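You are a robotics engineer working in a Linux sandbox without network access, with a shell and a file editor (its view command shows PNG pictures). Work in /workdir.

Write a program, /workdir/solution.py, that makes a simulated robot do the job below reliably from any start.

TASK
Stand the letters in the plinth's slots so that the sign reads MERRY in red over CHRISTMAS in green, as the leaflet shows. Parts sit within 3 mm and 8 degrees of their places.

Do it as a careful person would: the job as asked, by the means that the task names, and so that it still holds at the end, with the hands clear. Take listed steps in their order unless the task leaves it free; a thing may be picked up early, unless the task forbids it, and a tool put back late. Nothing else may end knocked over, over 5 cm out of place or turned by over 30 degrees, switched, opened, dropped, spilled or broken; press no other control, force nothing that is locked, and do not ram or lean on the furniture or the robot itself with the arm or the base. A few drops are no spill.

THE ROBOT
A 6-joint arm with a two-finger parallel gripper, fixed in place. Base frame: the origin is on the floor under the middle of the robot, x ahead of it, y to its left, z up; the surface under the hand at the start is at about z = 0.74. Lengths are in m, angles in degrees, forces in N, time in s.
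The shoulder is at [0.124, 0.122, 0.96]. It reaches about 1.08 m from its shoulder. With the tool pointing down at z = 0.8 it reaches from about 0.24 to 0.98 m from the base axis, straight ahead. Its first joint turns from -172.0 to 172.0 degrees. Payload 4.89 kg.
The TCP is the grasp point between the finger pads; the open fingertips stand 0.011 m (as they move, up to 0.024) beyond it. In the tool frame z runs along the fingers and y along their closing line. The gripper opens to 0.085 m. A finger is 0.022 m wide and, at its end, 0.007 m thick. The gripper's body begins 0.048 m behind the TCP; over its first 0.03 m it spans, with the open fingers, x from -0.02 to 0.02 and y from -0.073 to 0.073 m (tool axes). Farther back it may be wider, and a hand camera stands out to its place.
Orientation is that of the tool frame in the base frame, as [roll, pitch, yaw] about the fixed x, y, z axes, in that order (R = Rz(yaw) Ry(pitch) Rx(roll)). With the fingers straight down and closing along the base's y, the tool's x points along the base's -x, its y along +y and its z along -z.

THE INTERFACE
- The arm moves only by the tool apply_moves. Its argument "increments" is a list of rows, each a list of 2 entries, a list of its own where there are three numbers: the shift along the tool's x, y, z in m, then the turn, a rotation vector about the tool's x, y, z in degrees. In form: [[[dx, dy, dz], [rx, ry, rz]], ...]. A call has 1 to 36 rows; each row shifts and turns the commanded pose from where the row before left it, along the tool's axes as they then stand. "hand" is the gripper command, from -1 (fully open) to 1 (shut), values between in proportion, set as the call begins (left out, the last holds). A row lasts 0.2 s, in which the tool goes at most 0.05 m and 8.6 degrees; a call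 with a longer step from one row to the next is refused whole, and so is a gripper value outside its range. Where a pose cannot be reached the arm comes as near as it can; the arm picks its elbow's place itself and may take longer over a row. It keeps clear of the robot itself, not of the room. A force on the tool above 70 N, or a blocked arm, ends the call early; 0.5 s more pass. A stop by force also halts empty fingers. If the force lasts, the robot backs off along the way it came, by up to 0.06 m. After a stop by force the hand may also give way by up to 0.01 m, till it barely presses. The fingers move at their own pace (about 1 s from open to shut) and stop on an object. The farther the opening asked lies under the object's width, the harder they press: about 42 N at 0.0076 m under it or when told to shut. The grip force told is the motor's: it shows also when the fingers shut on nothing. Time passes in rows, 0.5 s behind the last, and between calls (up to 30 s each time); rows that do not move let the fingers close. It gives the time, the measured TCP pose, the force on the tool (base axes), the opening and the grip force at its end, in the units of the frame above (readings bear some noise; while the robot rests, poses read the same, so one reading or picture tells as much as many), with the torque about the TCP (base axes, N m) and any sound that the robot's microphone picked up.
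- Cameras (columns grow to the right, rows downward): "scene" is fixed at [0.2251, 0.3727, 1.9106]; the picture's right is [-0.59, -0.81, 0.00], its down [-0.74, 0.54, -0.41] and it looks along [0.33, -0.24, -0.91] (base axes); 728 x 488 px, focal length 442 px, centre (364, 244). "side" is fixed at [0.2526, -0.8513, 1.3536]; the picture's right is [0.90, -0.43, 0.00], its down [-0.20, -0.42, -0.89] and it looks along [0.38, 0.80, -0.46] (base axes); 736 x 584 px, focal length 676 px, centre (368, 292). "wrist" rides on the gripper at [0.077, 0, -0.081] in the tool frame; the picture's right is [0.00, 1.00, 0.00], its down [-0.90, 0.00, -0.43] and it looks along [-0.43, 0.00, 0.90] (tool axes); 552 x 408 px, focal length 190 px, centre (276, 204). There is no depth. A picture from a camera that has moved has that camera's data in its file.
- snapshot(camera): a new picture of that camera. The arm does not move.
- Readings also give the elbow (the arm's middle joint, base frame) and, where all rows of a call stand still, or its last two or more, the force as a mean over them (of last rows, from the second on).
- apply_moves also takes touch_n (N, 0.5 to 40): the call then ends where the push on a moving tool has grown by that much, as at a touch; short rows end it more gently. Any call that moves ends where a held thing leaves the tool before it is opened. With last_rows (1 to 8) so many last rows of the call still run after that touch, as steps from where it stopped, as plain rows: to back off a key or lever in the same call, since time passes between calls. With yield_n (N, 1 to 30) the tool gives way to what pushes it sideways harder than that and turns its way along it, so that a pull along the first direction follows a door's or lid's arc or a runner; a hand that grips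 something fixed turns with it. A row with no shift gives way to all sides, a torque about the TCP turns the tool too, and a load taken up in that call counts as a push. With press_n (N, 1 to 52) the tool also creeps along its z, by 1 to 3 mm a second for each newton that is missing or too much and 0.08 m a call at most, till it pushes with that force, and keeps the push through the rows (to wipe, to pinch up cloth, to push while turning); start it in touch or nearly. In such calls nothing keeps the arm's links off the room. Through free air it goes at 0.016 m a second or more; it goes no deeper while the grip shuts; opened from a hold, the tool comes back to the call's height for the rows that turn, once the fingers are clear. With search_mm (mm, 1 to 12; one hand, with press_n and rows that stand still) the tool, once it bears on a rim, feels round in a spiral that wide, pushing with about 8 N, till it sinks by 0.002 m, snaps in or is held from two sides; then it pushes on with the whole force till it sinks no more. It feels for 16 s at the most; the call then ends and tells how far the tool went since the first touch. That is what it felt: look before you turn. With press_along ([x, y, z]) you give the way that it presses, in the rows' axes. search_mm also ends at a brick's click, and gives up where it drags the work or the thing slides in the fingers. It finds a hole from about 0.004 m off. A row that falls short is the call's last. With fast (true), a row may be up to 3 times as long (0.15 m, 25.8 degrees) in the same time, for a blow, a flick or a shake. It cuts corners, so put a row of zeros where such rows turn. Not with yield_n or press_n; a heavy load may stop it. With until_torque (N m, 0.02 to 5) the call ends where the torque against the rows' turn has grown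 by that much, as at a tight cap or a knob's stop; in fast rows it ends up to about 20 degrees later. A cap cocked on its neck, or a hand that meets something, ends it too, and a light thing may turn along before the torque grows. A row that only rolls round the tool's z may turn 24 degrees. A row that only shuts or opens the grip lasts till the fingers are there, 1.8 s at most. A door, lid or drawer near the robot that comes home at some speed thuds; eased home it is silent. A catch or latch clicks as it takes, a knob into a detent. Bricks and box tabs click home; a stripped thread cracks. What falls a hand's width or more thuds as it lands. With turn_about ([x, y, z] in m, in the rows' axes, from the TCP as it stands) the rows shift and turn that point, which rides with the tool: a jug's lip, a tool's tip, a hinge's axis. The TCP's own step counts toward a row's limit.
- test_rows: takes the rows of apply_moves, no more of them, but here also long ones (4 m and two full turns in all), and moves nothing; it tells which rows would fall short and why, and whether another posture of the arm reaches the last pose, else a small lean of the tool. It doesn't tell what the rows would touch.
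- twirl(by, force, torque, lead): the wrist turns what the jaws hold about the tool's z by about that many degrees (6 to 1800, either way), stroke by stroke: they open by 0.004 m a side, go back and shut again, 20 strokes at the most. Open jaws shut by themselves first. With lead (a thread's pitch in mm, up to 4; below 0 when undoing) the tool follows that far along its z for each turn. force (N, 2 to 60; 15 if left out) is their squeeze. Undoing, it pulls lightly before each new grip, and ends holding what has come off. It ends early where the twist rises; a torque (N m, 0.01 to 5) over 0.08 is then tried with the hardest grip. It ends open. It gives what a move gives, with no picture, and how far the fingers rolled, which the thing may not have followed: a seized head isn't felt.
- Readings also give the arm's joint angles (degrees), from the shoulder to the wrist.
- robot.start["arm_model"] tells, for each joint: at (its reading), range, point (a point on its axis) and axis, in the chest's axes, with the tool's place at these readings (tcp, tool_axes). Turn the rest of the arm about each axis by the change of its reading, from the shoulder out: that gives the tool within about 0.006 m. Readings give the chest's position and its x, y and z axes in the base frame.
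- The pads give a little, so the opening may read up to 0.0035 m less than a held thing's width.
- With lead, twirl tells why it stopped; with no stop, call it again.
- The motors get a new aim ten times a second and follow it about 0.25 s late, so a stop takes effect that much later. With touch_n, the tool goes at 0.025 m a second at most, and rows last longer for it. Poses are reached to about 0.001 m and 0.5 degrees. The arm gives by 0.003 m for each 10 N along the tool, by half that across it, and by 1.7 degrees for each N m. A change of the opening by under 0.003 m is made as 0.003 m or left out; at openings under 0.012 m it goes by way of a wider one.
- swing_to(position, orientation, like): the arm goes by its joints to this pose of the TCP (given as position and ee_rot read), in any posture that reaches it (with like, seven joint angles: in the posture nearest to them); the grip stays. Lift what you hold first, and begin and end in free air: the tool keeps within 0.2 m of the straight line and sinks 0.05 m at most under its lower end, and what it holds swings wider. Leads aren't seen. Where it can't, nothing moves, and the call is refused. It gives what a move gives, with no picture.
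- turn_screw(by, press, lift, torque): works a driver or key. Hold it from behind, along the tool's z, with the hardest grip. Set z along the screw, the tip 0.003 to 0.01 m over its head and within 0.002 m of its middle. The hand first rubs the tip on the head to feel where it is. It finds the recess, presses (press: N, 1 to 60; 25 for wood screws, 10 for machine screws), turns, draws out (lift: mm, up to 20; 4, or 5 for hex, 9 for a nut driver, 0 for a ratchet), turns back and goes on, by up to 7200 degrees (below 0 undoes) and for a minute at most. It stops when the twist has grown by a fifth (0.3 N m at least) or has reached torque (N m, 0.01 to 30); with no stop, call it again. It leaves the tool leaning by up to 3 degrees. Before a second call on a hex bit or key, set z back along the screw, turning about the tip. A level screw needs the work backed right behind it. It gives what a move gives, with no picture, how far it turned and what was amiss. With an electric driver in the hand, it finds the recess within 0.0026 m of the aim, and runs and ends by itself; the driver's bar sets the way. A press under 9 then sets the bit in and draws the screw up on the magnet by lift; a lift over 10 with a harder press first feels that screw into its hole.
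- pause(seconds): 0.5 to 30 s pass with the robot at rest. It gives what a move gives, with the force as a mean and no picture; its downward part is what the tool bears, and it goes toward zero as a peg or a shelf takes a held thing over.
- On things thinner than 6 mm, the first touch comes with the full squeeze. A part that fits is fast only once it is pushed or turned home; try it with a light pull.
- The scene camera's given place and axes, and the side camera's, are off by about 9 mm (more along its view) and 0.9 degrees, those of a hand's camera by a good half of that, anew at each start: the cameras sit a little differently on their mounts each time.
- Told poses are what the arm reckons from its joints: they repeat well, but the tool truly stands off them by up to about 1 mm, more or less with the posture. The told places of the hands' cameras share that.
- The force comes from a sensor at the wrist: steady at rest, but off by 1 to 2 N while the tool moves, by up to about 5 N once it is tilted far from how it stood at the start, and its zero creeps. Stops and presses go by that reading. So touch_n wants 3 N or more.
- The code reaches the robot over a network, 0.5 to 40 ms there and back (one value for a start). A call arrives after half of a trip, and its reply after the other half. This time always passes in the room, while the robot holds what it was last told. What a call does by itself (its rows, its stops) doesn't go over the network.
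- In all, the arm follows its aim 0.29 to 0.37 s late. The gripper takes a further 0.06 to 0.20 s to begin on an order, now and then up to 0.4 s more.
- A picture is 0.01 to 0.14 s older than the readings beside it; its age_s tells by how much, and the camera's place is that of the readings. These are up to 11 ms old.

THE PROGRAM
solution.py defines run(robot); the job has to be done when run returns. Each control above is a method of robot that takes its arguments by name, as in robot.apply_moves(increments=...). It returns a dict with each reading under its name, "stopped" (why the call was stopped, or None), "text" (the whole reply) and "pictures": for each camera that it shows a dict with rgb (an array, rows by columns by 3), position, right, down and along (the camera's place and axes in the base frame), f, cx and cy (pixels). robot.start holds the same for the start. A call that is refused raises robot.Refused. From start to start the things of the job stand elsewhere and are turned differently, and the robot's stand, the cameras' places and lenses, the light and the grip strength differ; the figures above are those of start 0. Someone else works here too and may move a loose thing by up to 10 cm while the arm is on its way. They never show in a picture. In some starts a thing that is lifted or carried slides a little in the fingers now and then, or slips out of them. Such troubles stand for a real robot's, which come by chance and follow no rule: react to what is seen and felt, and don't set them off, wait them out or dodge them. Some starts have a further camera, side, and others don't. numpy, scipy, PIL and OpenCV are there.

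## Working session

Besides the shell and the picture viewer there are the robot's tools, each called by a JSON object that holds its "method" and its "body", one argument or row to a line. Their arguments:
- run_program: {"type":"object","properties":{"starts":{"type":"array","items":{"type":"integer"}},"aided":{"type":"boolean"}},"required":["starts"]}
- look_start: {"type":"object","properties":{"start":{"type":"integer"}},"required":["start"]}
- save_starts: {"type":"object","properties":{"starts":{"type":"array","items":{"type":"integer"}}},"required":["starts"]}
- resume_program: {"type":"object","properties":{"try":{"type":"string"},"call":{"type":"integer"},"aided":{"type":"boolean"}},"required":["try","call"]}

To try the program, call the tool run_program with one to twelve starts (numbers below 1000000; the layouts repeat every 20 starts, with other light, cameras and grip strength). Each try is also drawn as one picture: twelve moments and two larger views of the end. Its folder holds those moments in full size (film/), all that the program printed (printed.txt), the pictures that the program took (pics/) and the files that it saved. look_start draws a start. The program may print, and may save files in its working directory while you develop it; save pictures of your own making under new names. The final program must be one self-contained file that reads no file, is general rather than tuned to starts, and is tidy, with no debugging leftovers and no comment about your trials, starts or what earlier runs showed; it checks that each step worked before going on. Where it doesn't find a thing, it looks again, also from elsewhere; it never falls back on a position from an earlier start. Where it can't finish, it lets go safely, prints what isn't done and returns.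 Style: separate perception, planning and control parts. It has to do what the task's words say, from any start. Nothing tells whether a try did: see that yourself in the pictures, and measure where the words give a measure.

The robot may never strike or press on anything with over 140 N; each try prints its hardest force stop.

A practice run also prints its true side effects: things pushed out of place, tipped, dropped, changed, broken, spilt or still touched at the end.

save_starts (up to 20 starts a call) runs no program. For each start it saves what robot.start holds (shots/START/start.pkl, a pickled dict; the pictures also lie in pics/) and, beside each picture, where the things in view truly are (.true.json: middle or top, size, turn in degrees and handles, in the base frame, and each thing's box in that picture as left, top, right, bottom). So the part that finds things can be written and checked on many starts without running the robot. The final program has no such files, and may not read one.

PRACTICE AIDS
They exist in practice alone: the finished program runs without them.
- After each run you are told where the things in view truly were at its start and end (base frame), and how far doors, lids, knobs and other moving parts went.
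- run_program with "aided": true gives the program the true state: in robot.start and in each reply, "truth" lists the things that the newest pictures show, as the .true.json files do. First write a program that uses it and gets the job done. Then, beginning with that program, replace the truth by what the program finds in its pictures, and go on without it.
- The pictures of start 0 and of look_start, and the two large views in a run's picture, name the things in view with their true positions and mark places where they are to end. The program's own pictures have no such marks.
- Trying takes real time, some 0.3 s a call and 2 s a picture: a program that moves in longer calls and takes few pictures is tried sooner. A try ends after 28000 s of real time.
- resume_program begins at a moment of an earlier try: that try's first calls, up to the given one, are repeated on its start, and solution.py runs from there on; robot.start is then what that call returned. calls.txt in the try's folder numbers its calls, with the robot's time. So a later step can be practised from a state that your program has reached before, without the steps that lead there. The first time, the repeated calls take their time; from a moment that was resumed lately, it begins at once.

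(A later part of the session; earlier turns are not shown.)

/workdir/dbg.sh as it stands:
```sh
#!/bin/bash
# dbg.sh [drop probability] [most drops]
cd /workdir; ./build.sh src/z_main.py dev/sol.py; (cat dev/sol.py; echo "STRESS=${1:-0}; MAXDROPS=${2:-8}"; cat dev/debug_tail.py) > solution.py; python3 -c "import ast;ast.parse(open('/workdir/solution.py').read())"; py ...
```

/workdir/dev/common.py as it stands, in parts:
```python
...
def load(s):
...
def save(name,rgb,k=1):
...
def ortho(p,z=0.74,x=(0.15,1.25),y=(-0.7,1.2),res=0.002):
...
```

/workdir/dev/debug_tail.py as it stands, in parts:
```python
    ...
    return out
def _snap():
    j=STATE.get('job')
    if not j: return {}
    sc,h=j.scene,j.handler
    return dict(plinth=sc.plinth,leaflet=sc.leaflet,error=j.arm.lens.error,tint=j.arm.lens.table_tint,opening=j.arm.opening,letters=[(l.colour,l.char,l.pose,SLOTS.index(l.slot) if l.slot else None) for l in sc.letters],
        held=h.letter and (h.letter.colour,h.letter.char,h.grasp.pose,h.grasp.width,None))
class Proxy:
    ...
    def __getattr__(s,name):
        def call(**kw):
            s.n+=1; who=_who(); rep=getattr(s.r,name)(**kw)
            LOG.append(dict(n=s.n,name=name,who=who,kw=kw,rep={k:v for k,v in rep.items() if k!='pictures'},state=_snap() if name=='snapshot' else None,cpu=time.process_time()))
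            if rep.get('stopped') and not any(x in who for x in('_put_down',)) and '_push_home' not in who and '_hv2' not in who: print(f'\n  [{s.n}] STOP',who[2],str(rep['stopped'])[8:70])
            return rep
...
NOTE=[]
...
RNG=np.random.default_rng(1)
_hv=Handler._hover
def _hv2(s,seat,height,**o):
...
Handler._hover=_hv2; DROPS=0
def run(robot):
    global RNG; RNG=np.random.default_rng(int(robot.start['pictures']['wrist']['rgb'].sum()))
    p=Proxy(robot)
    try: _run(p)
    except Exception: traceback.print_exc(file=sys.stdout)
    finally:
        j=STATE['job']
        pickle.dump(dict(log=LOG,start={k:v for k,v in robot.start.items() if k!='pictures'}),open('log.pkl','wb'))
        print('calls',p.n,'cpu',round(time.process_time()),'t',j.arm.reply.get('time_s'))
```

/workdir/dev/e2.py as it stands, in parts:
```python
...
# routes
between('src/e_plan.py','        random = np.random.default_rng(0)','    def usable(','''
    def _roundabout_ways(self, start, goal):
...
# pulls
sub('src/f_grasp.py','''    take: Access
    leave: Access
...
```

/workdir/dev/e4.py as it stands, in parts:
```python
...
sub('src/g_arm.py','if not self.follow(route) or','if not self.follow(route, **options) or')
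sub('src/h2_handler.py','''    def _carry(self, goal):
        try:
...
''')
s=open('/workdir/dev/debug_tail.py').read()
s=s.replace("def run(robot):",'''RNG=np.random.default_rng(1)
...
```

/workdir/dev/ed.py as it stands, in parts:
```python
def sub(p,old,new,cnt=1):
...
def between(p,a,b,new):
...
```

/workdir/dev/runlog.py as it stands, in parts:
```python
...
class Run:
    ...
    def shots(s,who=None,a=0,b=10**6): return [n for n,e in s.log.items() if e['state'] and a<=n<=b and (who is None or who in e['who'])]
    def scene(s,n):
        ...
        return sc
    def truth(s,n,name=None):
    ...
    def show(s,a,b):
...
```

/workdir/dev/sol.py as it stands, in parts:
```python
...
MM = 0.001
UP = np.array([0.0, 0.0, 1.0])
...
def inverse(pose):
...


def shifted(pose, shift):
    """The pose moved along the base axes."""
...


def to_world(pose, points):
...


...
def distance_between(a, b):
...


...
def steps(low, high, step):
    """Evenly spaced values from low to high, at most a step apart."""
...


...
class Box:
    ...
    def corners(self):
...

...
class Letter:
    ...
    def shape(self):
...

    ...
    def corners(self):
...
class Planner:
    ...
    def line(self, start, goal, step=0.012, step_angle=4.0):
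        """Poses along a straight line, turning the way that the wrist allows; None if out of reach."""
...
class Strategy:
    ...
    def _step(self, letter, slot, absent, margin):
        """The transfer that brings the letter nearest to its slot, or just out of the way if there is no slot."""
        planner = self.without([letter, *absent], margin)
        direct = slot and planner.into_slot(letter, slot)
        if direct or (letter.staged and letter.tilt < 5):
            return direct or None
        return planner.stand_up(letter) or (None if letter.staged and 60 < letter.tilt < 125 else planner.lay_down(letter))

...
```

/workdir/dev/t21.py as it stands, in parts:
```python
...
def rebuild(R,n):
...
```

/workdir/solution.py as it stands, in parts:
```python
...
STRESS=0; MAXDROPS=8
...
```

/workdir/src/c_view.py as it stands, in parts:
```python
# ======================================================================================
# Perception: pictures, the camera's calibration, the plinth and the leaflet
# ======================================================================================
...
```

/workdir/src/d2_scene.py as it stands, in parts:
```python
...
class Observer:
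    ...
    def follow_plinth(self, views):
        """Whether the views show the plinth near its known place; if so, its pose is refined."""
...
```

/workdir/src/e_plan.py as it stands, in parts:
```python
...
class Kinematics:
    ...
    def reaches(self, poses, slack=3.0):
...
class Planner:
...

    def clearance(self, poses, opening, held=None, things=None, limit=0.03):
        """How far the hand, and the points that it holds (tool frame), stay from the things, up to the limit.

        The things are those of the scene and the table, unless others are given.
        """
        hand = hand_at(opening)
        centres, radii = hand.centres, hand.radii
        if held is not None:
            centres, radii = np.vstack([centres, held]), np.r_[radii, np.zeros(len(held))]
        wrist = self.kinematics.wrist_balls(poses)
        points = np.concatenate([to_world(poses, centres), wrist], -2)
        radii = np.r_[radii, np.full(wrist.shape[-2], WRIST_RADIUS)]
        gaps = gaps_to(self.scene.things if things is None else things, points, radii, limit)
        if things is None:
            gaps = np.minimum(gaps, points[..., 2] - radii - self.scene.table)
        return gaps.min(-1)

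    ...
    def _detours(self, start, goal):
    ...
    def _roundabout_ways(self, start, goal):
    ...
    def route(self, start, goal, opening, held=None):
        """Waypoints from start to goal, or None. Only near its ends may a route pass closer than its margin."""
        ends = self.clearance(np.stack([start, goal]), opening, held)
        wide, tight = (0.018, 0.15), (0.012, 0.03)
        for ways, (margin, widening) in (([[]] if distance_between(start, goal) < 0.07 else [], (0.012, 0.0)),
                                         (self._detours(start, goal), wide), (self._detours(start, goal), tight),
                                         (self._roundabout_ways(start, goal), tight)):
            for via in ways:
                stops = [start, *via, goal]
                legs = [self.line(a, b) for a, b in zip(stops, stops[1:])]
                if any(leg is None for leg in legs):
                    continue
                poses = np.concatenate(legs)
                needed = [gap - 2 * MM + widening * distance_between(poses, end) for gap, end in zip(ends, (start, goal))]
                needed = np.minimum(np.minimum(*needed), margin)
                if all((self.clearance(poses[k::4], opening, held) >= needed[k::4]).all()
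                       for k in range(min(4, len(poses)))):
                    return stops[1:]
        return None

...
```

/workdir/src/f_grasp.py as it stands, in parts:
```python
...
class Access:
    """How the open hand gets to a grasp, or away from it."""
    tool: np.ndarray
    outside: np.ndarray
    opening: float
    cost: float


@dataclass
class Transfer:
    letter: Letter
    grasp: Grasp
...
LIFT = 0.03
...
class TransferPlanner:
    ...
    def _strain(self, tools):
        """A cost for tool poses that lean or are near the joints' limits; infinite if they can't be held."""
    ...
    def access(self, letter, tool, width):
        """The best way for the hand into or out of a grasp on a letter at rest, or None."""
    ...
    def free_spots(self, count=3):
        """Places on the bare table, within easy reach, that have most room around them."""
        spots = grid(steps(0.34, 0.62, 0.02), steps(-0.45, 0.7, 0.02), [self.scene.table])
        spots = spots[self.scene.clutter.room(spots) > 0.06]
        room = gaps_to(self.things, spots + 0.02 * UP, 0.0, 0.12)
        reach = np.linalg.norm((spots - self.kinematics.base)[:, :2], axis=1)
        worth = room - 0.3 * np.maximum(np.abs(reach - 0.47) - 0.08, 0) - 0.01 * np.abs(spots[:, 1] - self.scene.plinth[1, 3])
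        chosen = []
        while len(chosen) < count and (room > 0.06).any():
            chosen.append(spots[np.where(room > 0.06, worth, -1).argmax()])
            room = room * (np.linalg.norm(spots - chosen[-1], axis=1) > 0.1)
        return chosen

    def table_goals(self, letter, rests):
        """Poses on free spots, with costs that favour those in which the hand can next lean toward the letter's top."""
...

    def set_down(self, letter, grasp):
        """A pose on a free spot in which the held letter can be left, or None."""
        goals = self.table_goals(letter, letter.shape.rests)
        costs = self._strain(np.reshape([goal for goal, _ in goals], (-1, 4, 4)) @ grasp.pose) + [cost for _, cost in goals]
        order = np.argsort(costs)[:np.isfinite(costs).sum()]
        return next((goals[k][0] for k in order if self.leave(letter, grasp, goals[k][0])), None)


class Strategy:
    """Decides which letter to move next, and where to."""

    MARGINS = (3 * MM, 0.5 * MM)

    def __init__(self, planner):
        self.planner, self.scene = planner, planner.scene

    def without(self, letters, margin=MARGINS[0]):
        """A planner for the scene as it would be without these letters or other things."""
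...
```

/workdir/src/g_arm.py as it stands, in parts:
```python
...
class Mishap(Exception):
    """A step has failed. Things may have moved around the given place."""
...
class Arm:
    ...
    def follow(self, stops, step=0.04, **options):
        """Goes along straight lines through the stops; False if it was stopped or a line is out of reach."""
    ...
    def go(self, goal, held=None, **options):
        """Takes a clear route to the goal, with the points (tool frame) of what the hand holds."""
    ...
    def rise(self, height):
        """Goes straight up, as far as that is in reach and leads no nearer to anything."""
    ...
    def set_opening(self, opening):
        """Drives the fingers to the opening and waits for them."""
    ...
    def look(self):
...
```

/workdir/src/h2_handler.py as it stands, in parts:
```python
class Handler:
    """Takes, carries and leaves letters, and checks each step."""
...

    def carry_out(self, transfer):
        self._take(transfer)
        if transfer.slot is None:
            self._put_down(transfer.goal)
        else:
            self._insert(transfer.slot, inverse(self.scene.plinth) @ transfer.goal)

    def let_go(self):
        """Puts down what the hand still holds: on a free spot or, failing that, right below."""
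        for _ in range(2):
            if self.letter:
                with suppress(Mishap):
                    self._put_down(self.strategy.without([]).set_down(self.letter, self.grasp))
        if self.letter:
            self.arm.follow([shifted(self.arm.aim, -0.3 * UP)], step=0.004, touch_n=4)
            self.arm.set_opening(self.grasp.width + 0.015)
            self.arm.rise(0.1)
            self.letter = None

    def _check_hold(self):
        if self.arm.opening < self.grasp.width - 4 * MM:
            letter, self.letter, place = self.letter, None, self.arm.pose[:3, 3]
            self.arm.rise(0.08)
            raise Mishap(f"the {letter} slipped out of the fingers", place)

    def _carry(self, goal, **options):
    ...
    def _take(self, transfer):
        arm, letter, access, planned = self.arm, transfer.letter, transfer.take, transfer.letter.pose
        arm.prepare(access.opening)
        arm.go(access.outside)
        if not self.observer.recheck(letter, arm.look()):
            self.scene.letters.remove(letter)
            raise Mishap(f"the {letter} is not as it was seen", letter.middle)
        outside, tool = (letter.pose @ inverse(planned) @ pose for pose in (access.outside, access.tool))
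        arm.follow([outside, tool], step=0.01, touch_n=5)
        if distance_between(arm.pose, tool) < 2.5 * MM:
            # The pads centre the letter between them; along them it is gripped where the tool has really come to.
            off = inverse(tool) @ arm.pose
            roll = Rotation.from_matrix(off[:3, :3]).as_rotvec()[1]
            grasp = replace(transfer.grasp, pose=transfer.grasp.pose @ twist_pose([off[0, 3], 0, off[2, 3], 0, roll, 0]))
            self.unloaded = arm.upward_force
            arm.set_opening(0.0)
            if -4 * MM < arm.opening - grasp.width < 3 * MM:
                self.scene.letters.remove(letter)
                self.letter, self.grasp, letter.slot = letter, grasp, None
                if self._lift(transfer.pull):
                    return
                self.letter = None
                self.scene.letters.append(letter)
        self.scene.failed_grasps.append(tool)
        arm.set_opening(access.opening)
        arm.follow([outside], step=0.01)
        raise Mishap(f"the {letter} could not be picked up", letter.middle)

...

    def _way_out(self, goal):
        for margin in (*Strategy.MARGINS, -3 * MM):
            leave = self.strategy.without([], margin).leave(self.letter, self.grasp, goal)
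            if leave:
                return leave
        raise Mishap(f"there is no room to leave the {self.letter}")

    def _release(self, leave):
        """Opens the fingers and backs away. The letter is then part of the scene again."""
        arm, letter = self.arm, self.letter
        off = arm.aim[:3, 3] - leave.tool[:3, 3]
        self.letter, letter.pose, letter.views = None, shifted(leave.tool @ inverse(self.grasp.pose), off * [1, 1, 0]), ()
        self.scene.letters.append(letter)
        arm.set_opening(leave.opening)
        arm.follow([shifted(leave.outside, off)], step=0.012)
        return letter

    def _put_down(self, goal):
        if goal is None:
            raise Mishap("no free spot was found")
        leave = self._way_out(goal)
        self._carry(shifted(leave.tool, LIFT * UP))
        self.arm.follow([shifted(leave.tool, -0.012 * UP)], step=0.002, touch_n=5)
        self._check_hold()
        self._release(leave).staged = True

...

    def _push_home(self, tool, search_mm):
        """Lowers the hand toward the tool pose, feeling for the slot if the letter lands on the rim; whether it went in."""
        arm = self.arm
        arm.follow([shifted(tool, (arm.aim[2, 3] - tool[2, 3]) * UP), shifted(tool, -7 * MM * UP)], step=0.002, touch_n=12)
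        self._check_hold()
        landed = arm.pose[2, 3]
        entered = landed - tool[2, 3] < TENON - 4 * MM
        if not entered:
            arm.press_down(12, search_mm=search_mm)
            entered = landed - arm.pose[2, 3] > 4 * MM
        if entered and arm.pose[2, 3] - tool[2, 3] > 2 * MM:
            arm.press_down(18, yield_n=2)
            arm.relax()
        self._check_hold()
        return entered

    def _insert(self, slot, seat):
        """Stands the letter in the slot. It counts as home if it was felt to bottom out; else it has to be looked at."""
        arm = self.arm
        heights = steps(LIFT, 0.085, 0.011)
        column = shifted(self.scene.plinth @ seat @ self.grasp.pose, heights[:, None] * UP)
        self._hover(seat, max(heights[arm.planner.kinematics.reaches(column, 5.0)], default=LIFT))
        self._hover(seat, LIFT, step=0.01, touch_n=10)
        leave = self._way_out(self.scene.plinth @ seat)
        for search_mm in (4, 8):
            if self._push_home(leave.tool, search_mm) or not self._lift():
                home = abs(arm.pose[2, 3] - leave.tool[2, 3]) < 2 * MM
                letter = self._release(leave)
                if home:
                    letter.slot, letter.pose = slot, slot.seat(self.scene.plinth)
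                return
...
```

```bash
cd /workdir/dev; export OMP_NUM_THREADS=1 OPENBLAS_NUM_THREADS=1; python t17.py 012_start{17,34,19,20,18,16,15,10} 2>&1 | cut -c1-170 | grep -v "letter [mery] " | head -20; python t11.py 012_start{10,15,19,20,34} | cut -c1-150; python - <<'EOF'
from runlog import *
R=Run('012_start19'); R.show(466,472); print()
R=Run('012_start20'); R.show(189,197); 
EOF
```

```text
012_start19 green letter t 406 -> 417 [0.902 0.499 0.776] [0.462 0.045 0.776] 145.0 150.0 ['_visit', 'inspect', '_advance']
012_start19 green letter a 461 -> 472 [ 0.859 -0.167  0.755] [0.458 0.048 0.755] -28.0 -31.0 ['_visit', 'inspect', '_advance']
012_start20 green letter c 247 -> 258 [ 0.393 -0.2    0.746] [ 0.34  -0.312  0.776] 134.0 120.0 ['_visit', 'inspect', '_advance']
012_start20 green letter i 320 -> 331 [ 0.527 -0.136  0.746] [ 0.341 -0.311  0.776] 53.0 60.0 ['_visit', 'inspect', '_advance']
012_start18 green letter h 197 -> 208 [0.949 0.517 0.776] [0.399 0.205 0.776] 137.0 180.0 ['_visit', 'inspect', '_advance']
012_start18 green letter a 327 -> 338 [ 0.881 -0.182  0.746] [0.396 0.206 0.746] 29.0 30.0 ['_visit', 'inspect', '_advance']
012_start18 green letter a 359 -> 370 [0.398 0.208 0.746] [0.4   0.205 0.776] 30.0 30.0 ['_visit', 'inspect', '_advance']
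012_start10
 | [ 0.4 -0.4 -0.5] tilt -0 | [ 0.5 -0.2 -0.6] tilt -0 | [ 0.6  0.1 -0.9] tilt -0 | [ 0.8  0.2 -0.5] tilt -0 | [ 0.9 -0.  -0.2] tilt -0 | [ 1.1 -0.1 -
012_start15
 | [ 1.1 -0.2  1. ] tilt -0 | [ 1.3 -0.1  1.2] tilt -0 | [-0.2  0.1 -0.5] tilt -0 | [-0.2 -0.7  0.2] tilt -0 | [1.1 0.3 0.5] tilt -0 | [ 1.5 -0.6 -0.2
012_start19
 | [-0.   0.4  1.7] tilt 3 | [ 0.4 -0.4  1.7] tilt 3 | [ 0.2 -0.3  0.8] tilt 2 | [ 0.4 -0.   0.6] tilt 2 | [ 0.9 -0.   0.3] tilt 1 | [0.9 0.  0.3] til
012_start20
 | [ 0.  -0.4 -0.4] tilt -0 | [ 0.3 -0.1  0.3] tilt 1 | [ 1.1 -0.4 -0.7] tilt -0 | [ 0.7  0.3 -0.1] tilt -0 | [ 0.2  0.1 -0.5] tilt -0 | [ 0.7  0.  -0
012_start34
 | [-0.6 -0.4  0.5] tilt -0 | [-0.6  0.3  0.1] tilt -0 | [-0.4  0.  -0.2] tilt -0 | [-0.8 -0.1 -0.2] tilt -0 | [ 0.9 -0.1 -0.3] tilt -0 | [ 0.6 -0.7  
466 follow<go<_carry<_put_down 19 [0.4509 0.0515 0.7989] [-180.   -2.  150.] F [-0.2  0.3  2.4] M [-0.09 -0.02  0.01] 0.0125 
467 follow<_put_down<carry_out 22 [0.4507 0.0516 0.7989] [-180.   -2.  150.] F [-0.4  0.4  1. ] M [-0.03 -0.01  0.01] 0.0125 stopped in row 2: the force on the tool changed by as much a
468 set_opening<_release<_r2<_put_down 2 [0.4516 0.0515 0.7992] [-180.   -2.  150.] F [-0.1  0.3  0.6] M [-0.05  0.    0.01] 0.0305 
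469 follow<_release<_r2<_put_down 8 [0.4521 0.0511 0.8828] [180.  -2. 150.] F [ 0.   0.3 -0.1] M [-0.07  0.01  0.  ] 0.0305 
470 set_opening<prepare<_visit<inspect 2 [0.4521 0.0511 0.8828] [180.  -2. 150.] F [-0.4  0.5  0.1] M [-0.08 -0.05 -0.01] 0.0 
471 follow<go<_visit<inspect 15 [0.5405 0.0461 0.8648] [-180.   45.   90.] F [-3.9  1.2  2.1] M [ 0.07 -0.38  0.41] 0.0 
472 pic _visit<inspect<_advance<_fill

189 follow<go<_carry<_hover 10 [0.5975 0.2501 0.8992] [-180.   -0.  -90.] F [ 0.2 -0.3 -0.4] M [0.06 0.03 0.01] 0.0121 
190 pic _hover<_hv2<_insert<carry_out
191 follow<go<_carry<_hover 7 [0.5983 0.2502 0.853 ] [-180.   -0.  -90.] F [0.5 0.7 0.3] M [-0.01  0.01  0.02] 0.0121 stopped in row 7: the force on the tool changed by as much a
192 follow<go<_carry<_put_down 21 [ 0.3659 -0.2491  0.8356] [ 180.   -0. -150.] F [ 0.7  0.5 10.8] M [0.   0.15 0.  ] 0.0121 
193 follow<_put_down<let_go<_advance 24 [ 0.3659 -0.2496  0.8359] [ 180.   -0. -150.] F [0.1 0.4 2.7] M [-0.01  0.06  0.  ] 0.0121 stopped in row 3: the force on the tool changed by as much a
194 set_opening<_release<_r2<_put_down 2 [ 0.3655 -0.2488  0.836 ] [-180.    0. -150.] F [ 0.8 -0.5 -0.1] M [0.06 0.1  0.01] 0.0296 
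195 follow<_release<_r2<_put_down 5 [ 0.3655 -0.2489  0.8837] [-180.    0. -150.] F [ 0.4 -0.3 -0.6] M [0.04 0.05 0.  ] 0.0296 
196 set_opening<prepare<_visit<_views_of 2 [ 0.3656 -0.249   0.8837] [-180.    0. -150.] F [ 0.5 -0.2 -0.7] M [0.03 0.06 0.  ] 0.0 
197 follow<go<_visit<_views_of 12 [0.4716 0.1436 0.9492] [180.  25. -90.] F [ 0.2 -0.5 -2.7] M [ 0.17 -0.01  0.01] 0.0 
```

```bash
cd /workdir/dev; export OMP_NUM_THREADS=1 OPENBLAS_NUM_THREADS=1; python - <<'EOF'
from t21 import *
for name in ('012_start20','012_start16','012_start17'):
    R=Run(name); sc=rebuild(R,R.shots('inspect')[0]); c=sc.clutter
    P=c.places.reshape(*c.bare.shape,3); xs=P[...,0][c.bare]; ys=P[...,1][c.bare]
    print(name,sc.plinth[:2,3].round(3),'bare x',np.percentile(xs,[0.2,99.8]).round(3),'y',np.percentile(ys,[0.2,99.8]).round(3),c.corners[:,:2].round(2).tolist())
for s in (14,17,0): print(s,[(t['name'],t['centre'],t.get('size')) for t in truth(s) if 'pale' in t['name'] or 'table' in t['name'] or 'letter n' in t['name']])
p=load(0)['pictures']['scene']; im=ortho(p,x=(0.1,1.2),y=(-0.8,1.0),res=0.0025)
for x in np.arange(0.2,1.2,0.1): cv2.putText(im,'%.1f'%x,(0,int((1.2-x)/0.0025)),0,0.4,(255,255,0)); cv2.line(im,(25,int((1.2-x)/0.0025)),(40,int((1.2-x)/0.0025)),(255,255,0))
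for y in np.arange(-0.7,1.0,0.2): cv2.putText(im,'|%.1f'%y,(int((1.0-y)/0.0025),435),0,0.4,(255,255,0))
save('a',im)
EOF
```

```text
012_start20 [0.633 0.06 ] bare x [0.216 1.001] y [-0.562  0.778] [[0.21, -0.59], [1.0, 0.78]]
012_start16 [0.734 0.111] bare x [0.317 1.084] y [-0.506  0.829] [[0.31, -0.54], [1.09, 0.83]]
012_start17 [0.684 0.11 ] bare x [0.267 1.037] y [-0.483  0.827] [[0.26, -0.54], [1.04, 0.83]]
14 []
17 []
0 []
```

View /workdir/viz/a.png

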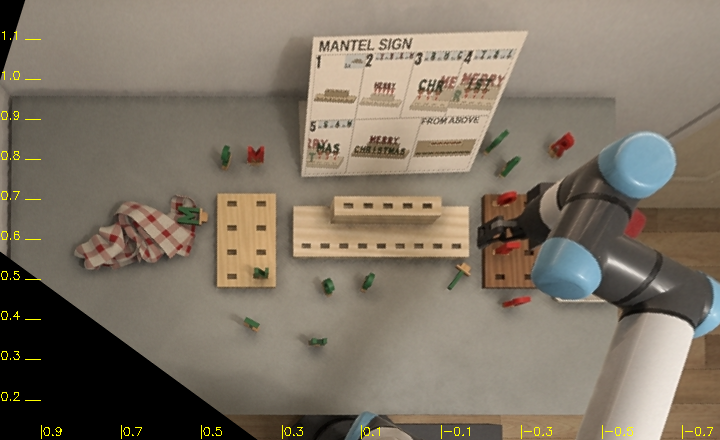

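```bash
cd /workdir; export OMP_NUM_THREADS=1 OPENBLAS_NUM_THREADS=1; cat > dev/e5.py <<'EOF'
from ed import *
sub('src/f_grasp.py','''    opening: float
    cost: float

''','''    opening: float
    cost: float

    def moved_to(self, tool):
        return replace(self, tool=tool, outside=tool @ inverse(self.tool) @ self.outside)

''')
between('src/f_grasp.py','    def set_down(','class Strategy','''    def set_down(self, letter, grasp):
        """Where on a free spot the held letter can be left, and the way out from there; or None."""
        goals = self.table_goals(letter, letter.shape.rests)
        costs = self._strain(np.reshape([goal for goal, _ in goals], (-1, 4, 4)) @ grasp.pose) + [cost for _, cost in goals]
        order = np.argsort(costs)[:np.isfinite(costs).sum()]
        return next(filter(None, (self.leave(letter, grasp, goals[k][0]) for k in order)), None)


''')
sub('src/f_grasp.py','0.01 * np.abs(spots[:, 1]','0.04 * np.abs(spots[:, 1]')
between('src/e_plan.py','        ends = self.clearance(np.stack([start, goal])','            for via in ways:','''        ends = self.clearance(np.stack([start, goal]), opening, held)
        # The ways to try, each with its margin and with how fast the gap has to widen to that from the ends.
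        # What is held gets more room if there is any, as it may slide down in the fingers.
        choices = (([[]] if distance_between(start, goal) < 0.07 else [], 0.012, 0.0),
                   ([] if held is None else self._detours(start, goal), 0.035, 0.25),
                   (self._detours(start, goal), 0.018, 0.15),
                   (itertools.chain(self._detours(start, goal), self._roundabout_ways(start, goal)), 0.012, 0.03))
        for ways, margin, widening in choices:
''')
sub('src/e_plan.py','things=None, limit=0.03):','things=None, limit=0.036):')
between('src/h2_handler.py','    def carry_out(','    def _check_hold(','''    def carry_out(self, transfer):
        self._take(transfer)
        leave = transfer.leave.moved_to(transfer.goal @ self.grasp.pose)
        if transfer.slot is None:
            self._put_down(leave)
        else:
            self._insert(transfer.slot, leave)

    def let_go(self):
        """Puts down what the hand still holds: on a free spot or, failing that, right below."""
        for margin in Strategy.MARGINS:
            leave = self.letter and self.strategy.without([], margin).set_down(self.letter, self.grasp)
            if leave:
                with suppress(Mishap):
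                    self._put_down(leave)
        if self.letter:
            self.arm.follow([shifted(self.arm.aim, -0.3 * UP)], step=0.004, touch_n=5)
            self.arm.set_opening(self.grasp.width + 0.015)
            self.arm.rise(0.1)
            self.letter = None

''')
sub('src/h2_handler.py','''        outside, tool = (letter.pose @ inverse(planned) @ pose for pose in (access.outside, access.tool))
        arm.follow([outside, tool], step=0.01, touch_n=5)
        if distance_between(arm.pose, tool) < 2.5 * MM:''','''        access = access.moved_to(letter.pose @ inverse(planned) @ access.tool)
        arm.follow([access.outside, access.tool], step=0.01, touch_n=5)
        if distance_between(arm.pose, access.tool) < 2.5 * MM:''')
sub('src/h2_handler.py','off = inverse(tool) @ arm.pose','off = inverse(access.tool) @ arm.pose')
sub('src/h2_handler.py','''        self.scene.failed_grasps.append(tool)
        arm.set_opening(access.opening)
        arm.follow([outside], step=0.01)''','''        self.scene.failed_grasps.append(access.tool)
        arm.set_opening(access.opening)
        arm.follow([access.outside], step=0.01)''')
between('src/h2_handler.py','    def _way_out(','    def _release(','')
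between('src/h2_handler.py','    def _put_down(','    def _push_home(','''    def _carry_over(self, tool, height):
        """Carries the letter to above the tool pose: by that height or as near to it as the arm reaches."""
        column = shifted(tool, steps(LIFT, height, 0.01)[:, None] * UP)
        self._carry(column[max(np.append(self.arm.planner.kinematics.reaches(column, 5.0), False).argmin() - 1, 0)])

    def _put_down(self, leave):
        self._carry_over(leave.tool, 0.06)
        if self.arm.follow([shifted(leave.tool, 0.012 * UP)], step=0.004, touch_n=5):
            self.arm.follow([shifted(leave.tool, -0.012 * UP)], step=0.002, touch_n=5)
        self._check_hold()
        self._release(leave).staged = True

    def _aim_anew(self, leave):
        """Checks in a new picture that the plinth has stayed in place, and follows the finer pose that this gives."""
        plinth = self.scene.plinth
        if not self.observer.follow_plinth([self.arm.look()]) or distance_between(plinth, self.scene.plinth) > 5 * MM:
            raise Mishap("the plinth is not where it was", plinth[:3, 3])
        return leave.moved_to(self.scene.plinth @ inverse(plinth) @ leave.tool)

''')
between('src/h2_handler.py','    def _insert(','        for search_mm in (4, 8):','''    def _insert(self, slot, leave):
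        """Stands the letter in the slot. It counts as home if it was felt to bottom out; else it has to be looked at."""
        arm = self.arm
        self._carry_over(leave.tool, 0.085)
        leave = self._aim_anew(leave)
        self._carry(shifted(leave.tool, LIFT * UP), step=0.01, touch_n=10)
        leave = self._aim_anew(leave)
''')
s=open('/workdir/dev/debug_tail.py').read()
a=s.index('_hv=Handler._hover'); b=s.index('def run(robot):')
s=s[:a]+'''_hv=Handler._insert
def _hv2(s,slot,leave):
    global DROPS
    if RNG.random()<STRESS and DROPS<MAXDROPS:
        DROPS+=1; arm=s.arm; goal=shifted(leave.tool,0.075*UP); held=to_world(inverse(s.grasp.pose),s.letter.shape.skin)
        route=arm.planner.route(arm.aim,goal,arm.opening,held) or []; stops=[arm.aim,*route]
        way=np.concatenate([arm.planner.line(a,b) for a,b in zip(stops,stops[1:])]+[shifted(goal,-steps(0,0.075-LIFT,0.012)[:,None]*UP)])
        k=int((len(way)-1)*(1-RNG.random()**1.6)); k0=max(k-3,0); arm.go(way[k0],held)
        nxt=way[min(k+4,len(way)-1)]; arm.command=None
        arm.follow([nxt],step=0.045,hand=float(1-2*(s.grasp.width+0.008)/0.085)); arm.rise(0.05); arm.set_opening(0.0); NOTE.append(f'DROP{k}/{len(way)}'); s._check_hold()
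    return _hv(s,slot,leave)
Handler._insert=_hv2; DROPS=0
'''+s[b:]
s=s.replace("and '_hv2' not in who:","and 'left the tool' not in rep['stopped']:")
s=s.replace("def _snap():","""_print=print
def print(*a,**k):
    t=' '.join(map(str,a))
    if t.startswith('Trying again: the'): _print('!' if 'slipped' in t else '!'+t[17:],end=' ')
    else: _print(*a,**k)
def _snap():""")
open('/workdir/dev/debug_tail.py','w').write(s)
EOF
cd dev; python e5.py; cd ..; ./dbg.sh 0.5 9; cd dev;  (python t8.py 0 4 5 7 9 > /tmp/a.txt & python t8.py 13 15 16 18 19 > /tmp/b.txt; wait; cat /tmp/a.txt /tmp/b.txt | cut -c1-12 | tr '\n' ' ')
```

```text
0 True 21s g 4 True 17s r 5 True 16s g 7 True 26s g 9 True 23s g 13 True 21s  15 True 18s  16 True 16s  18 True 19s  19 True 19s  
```

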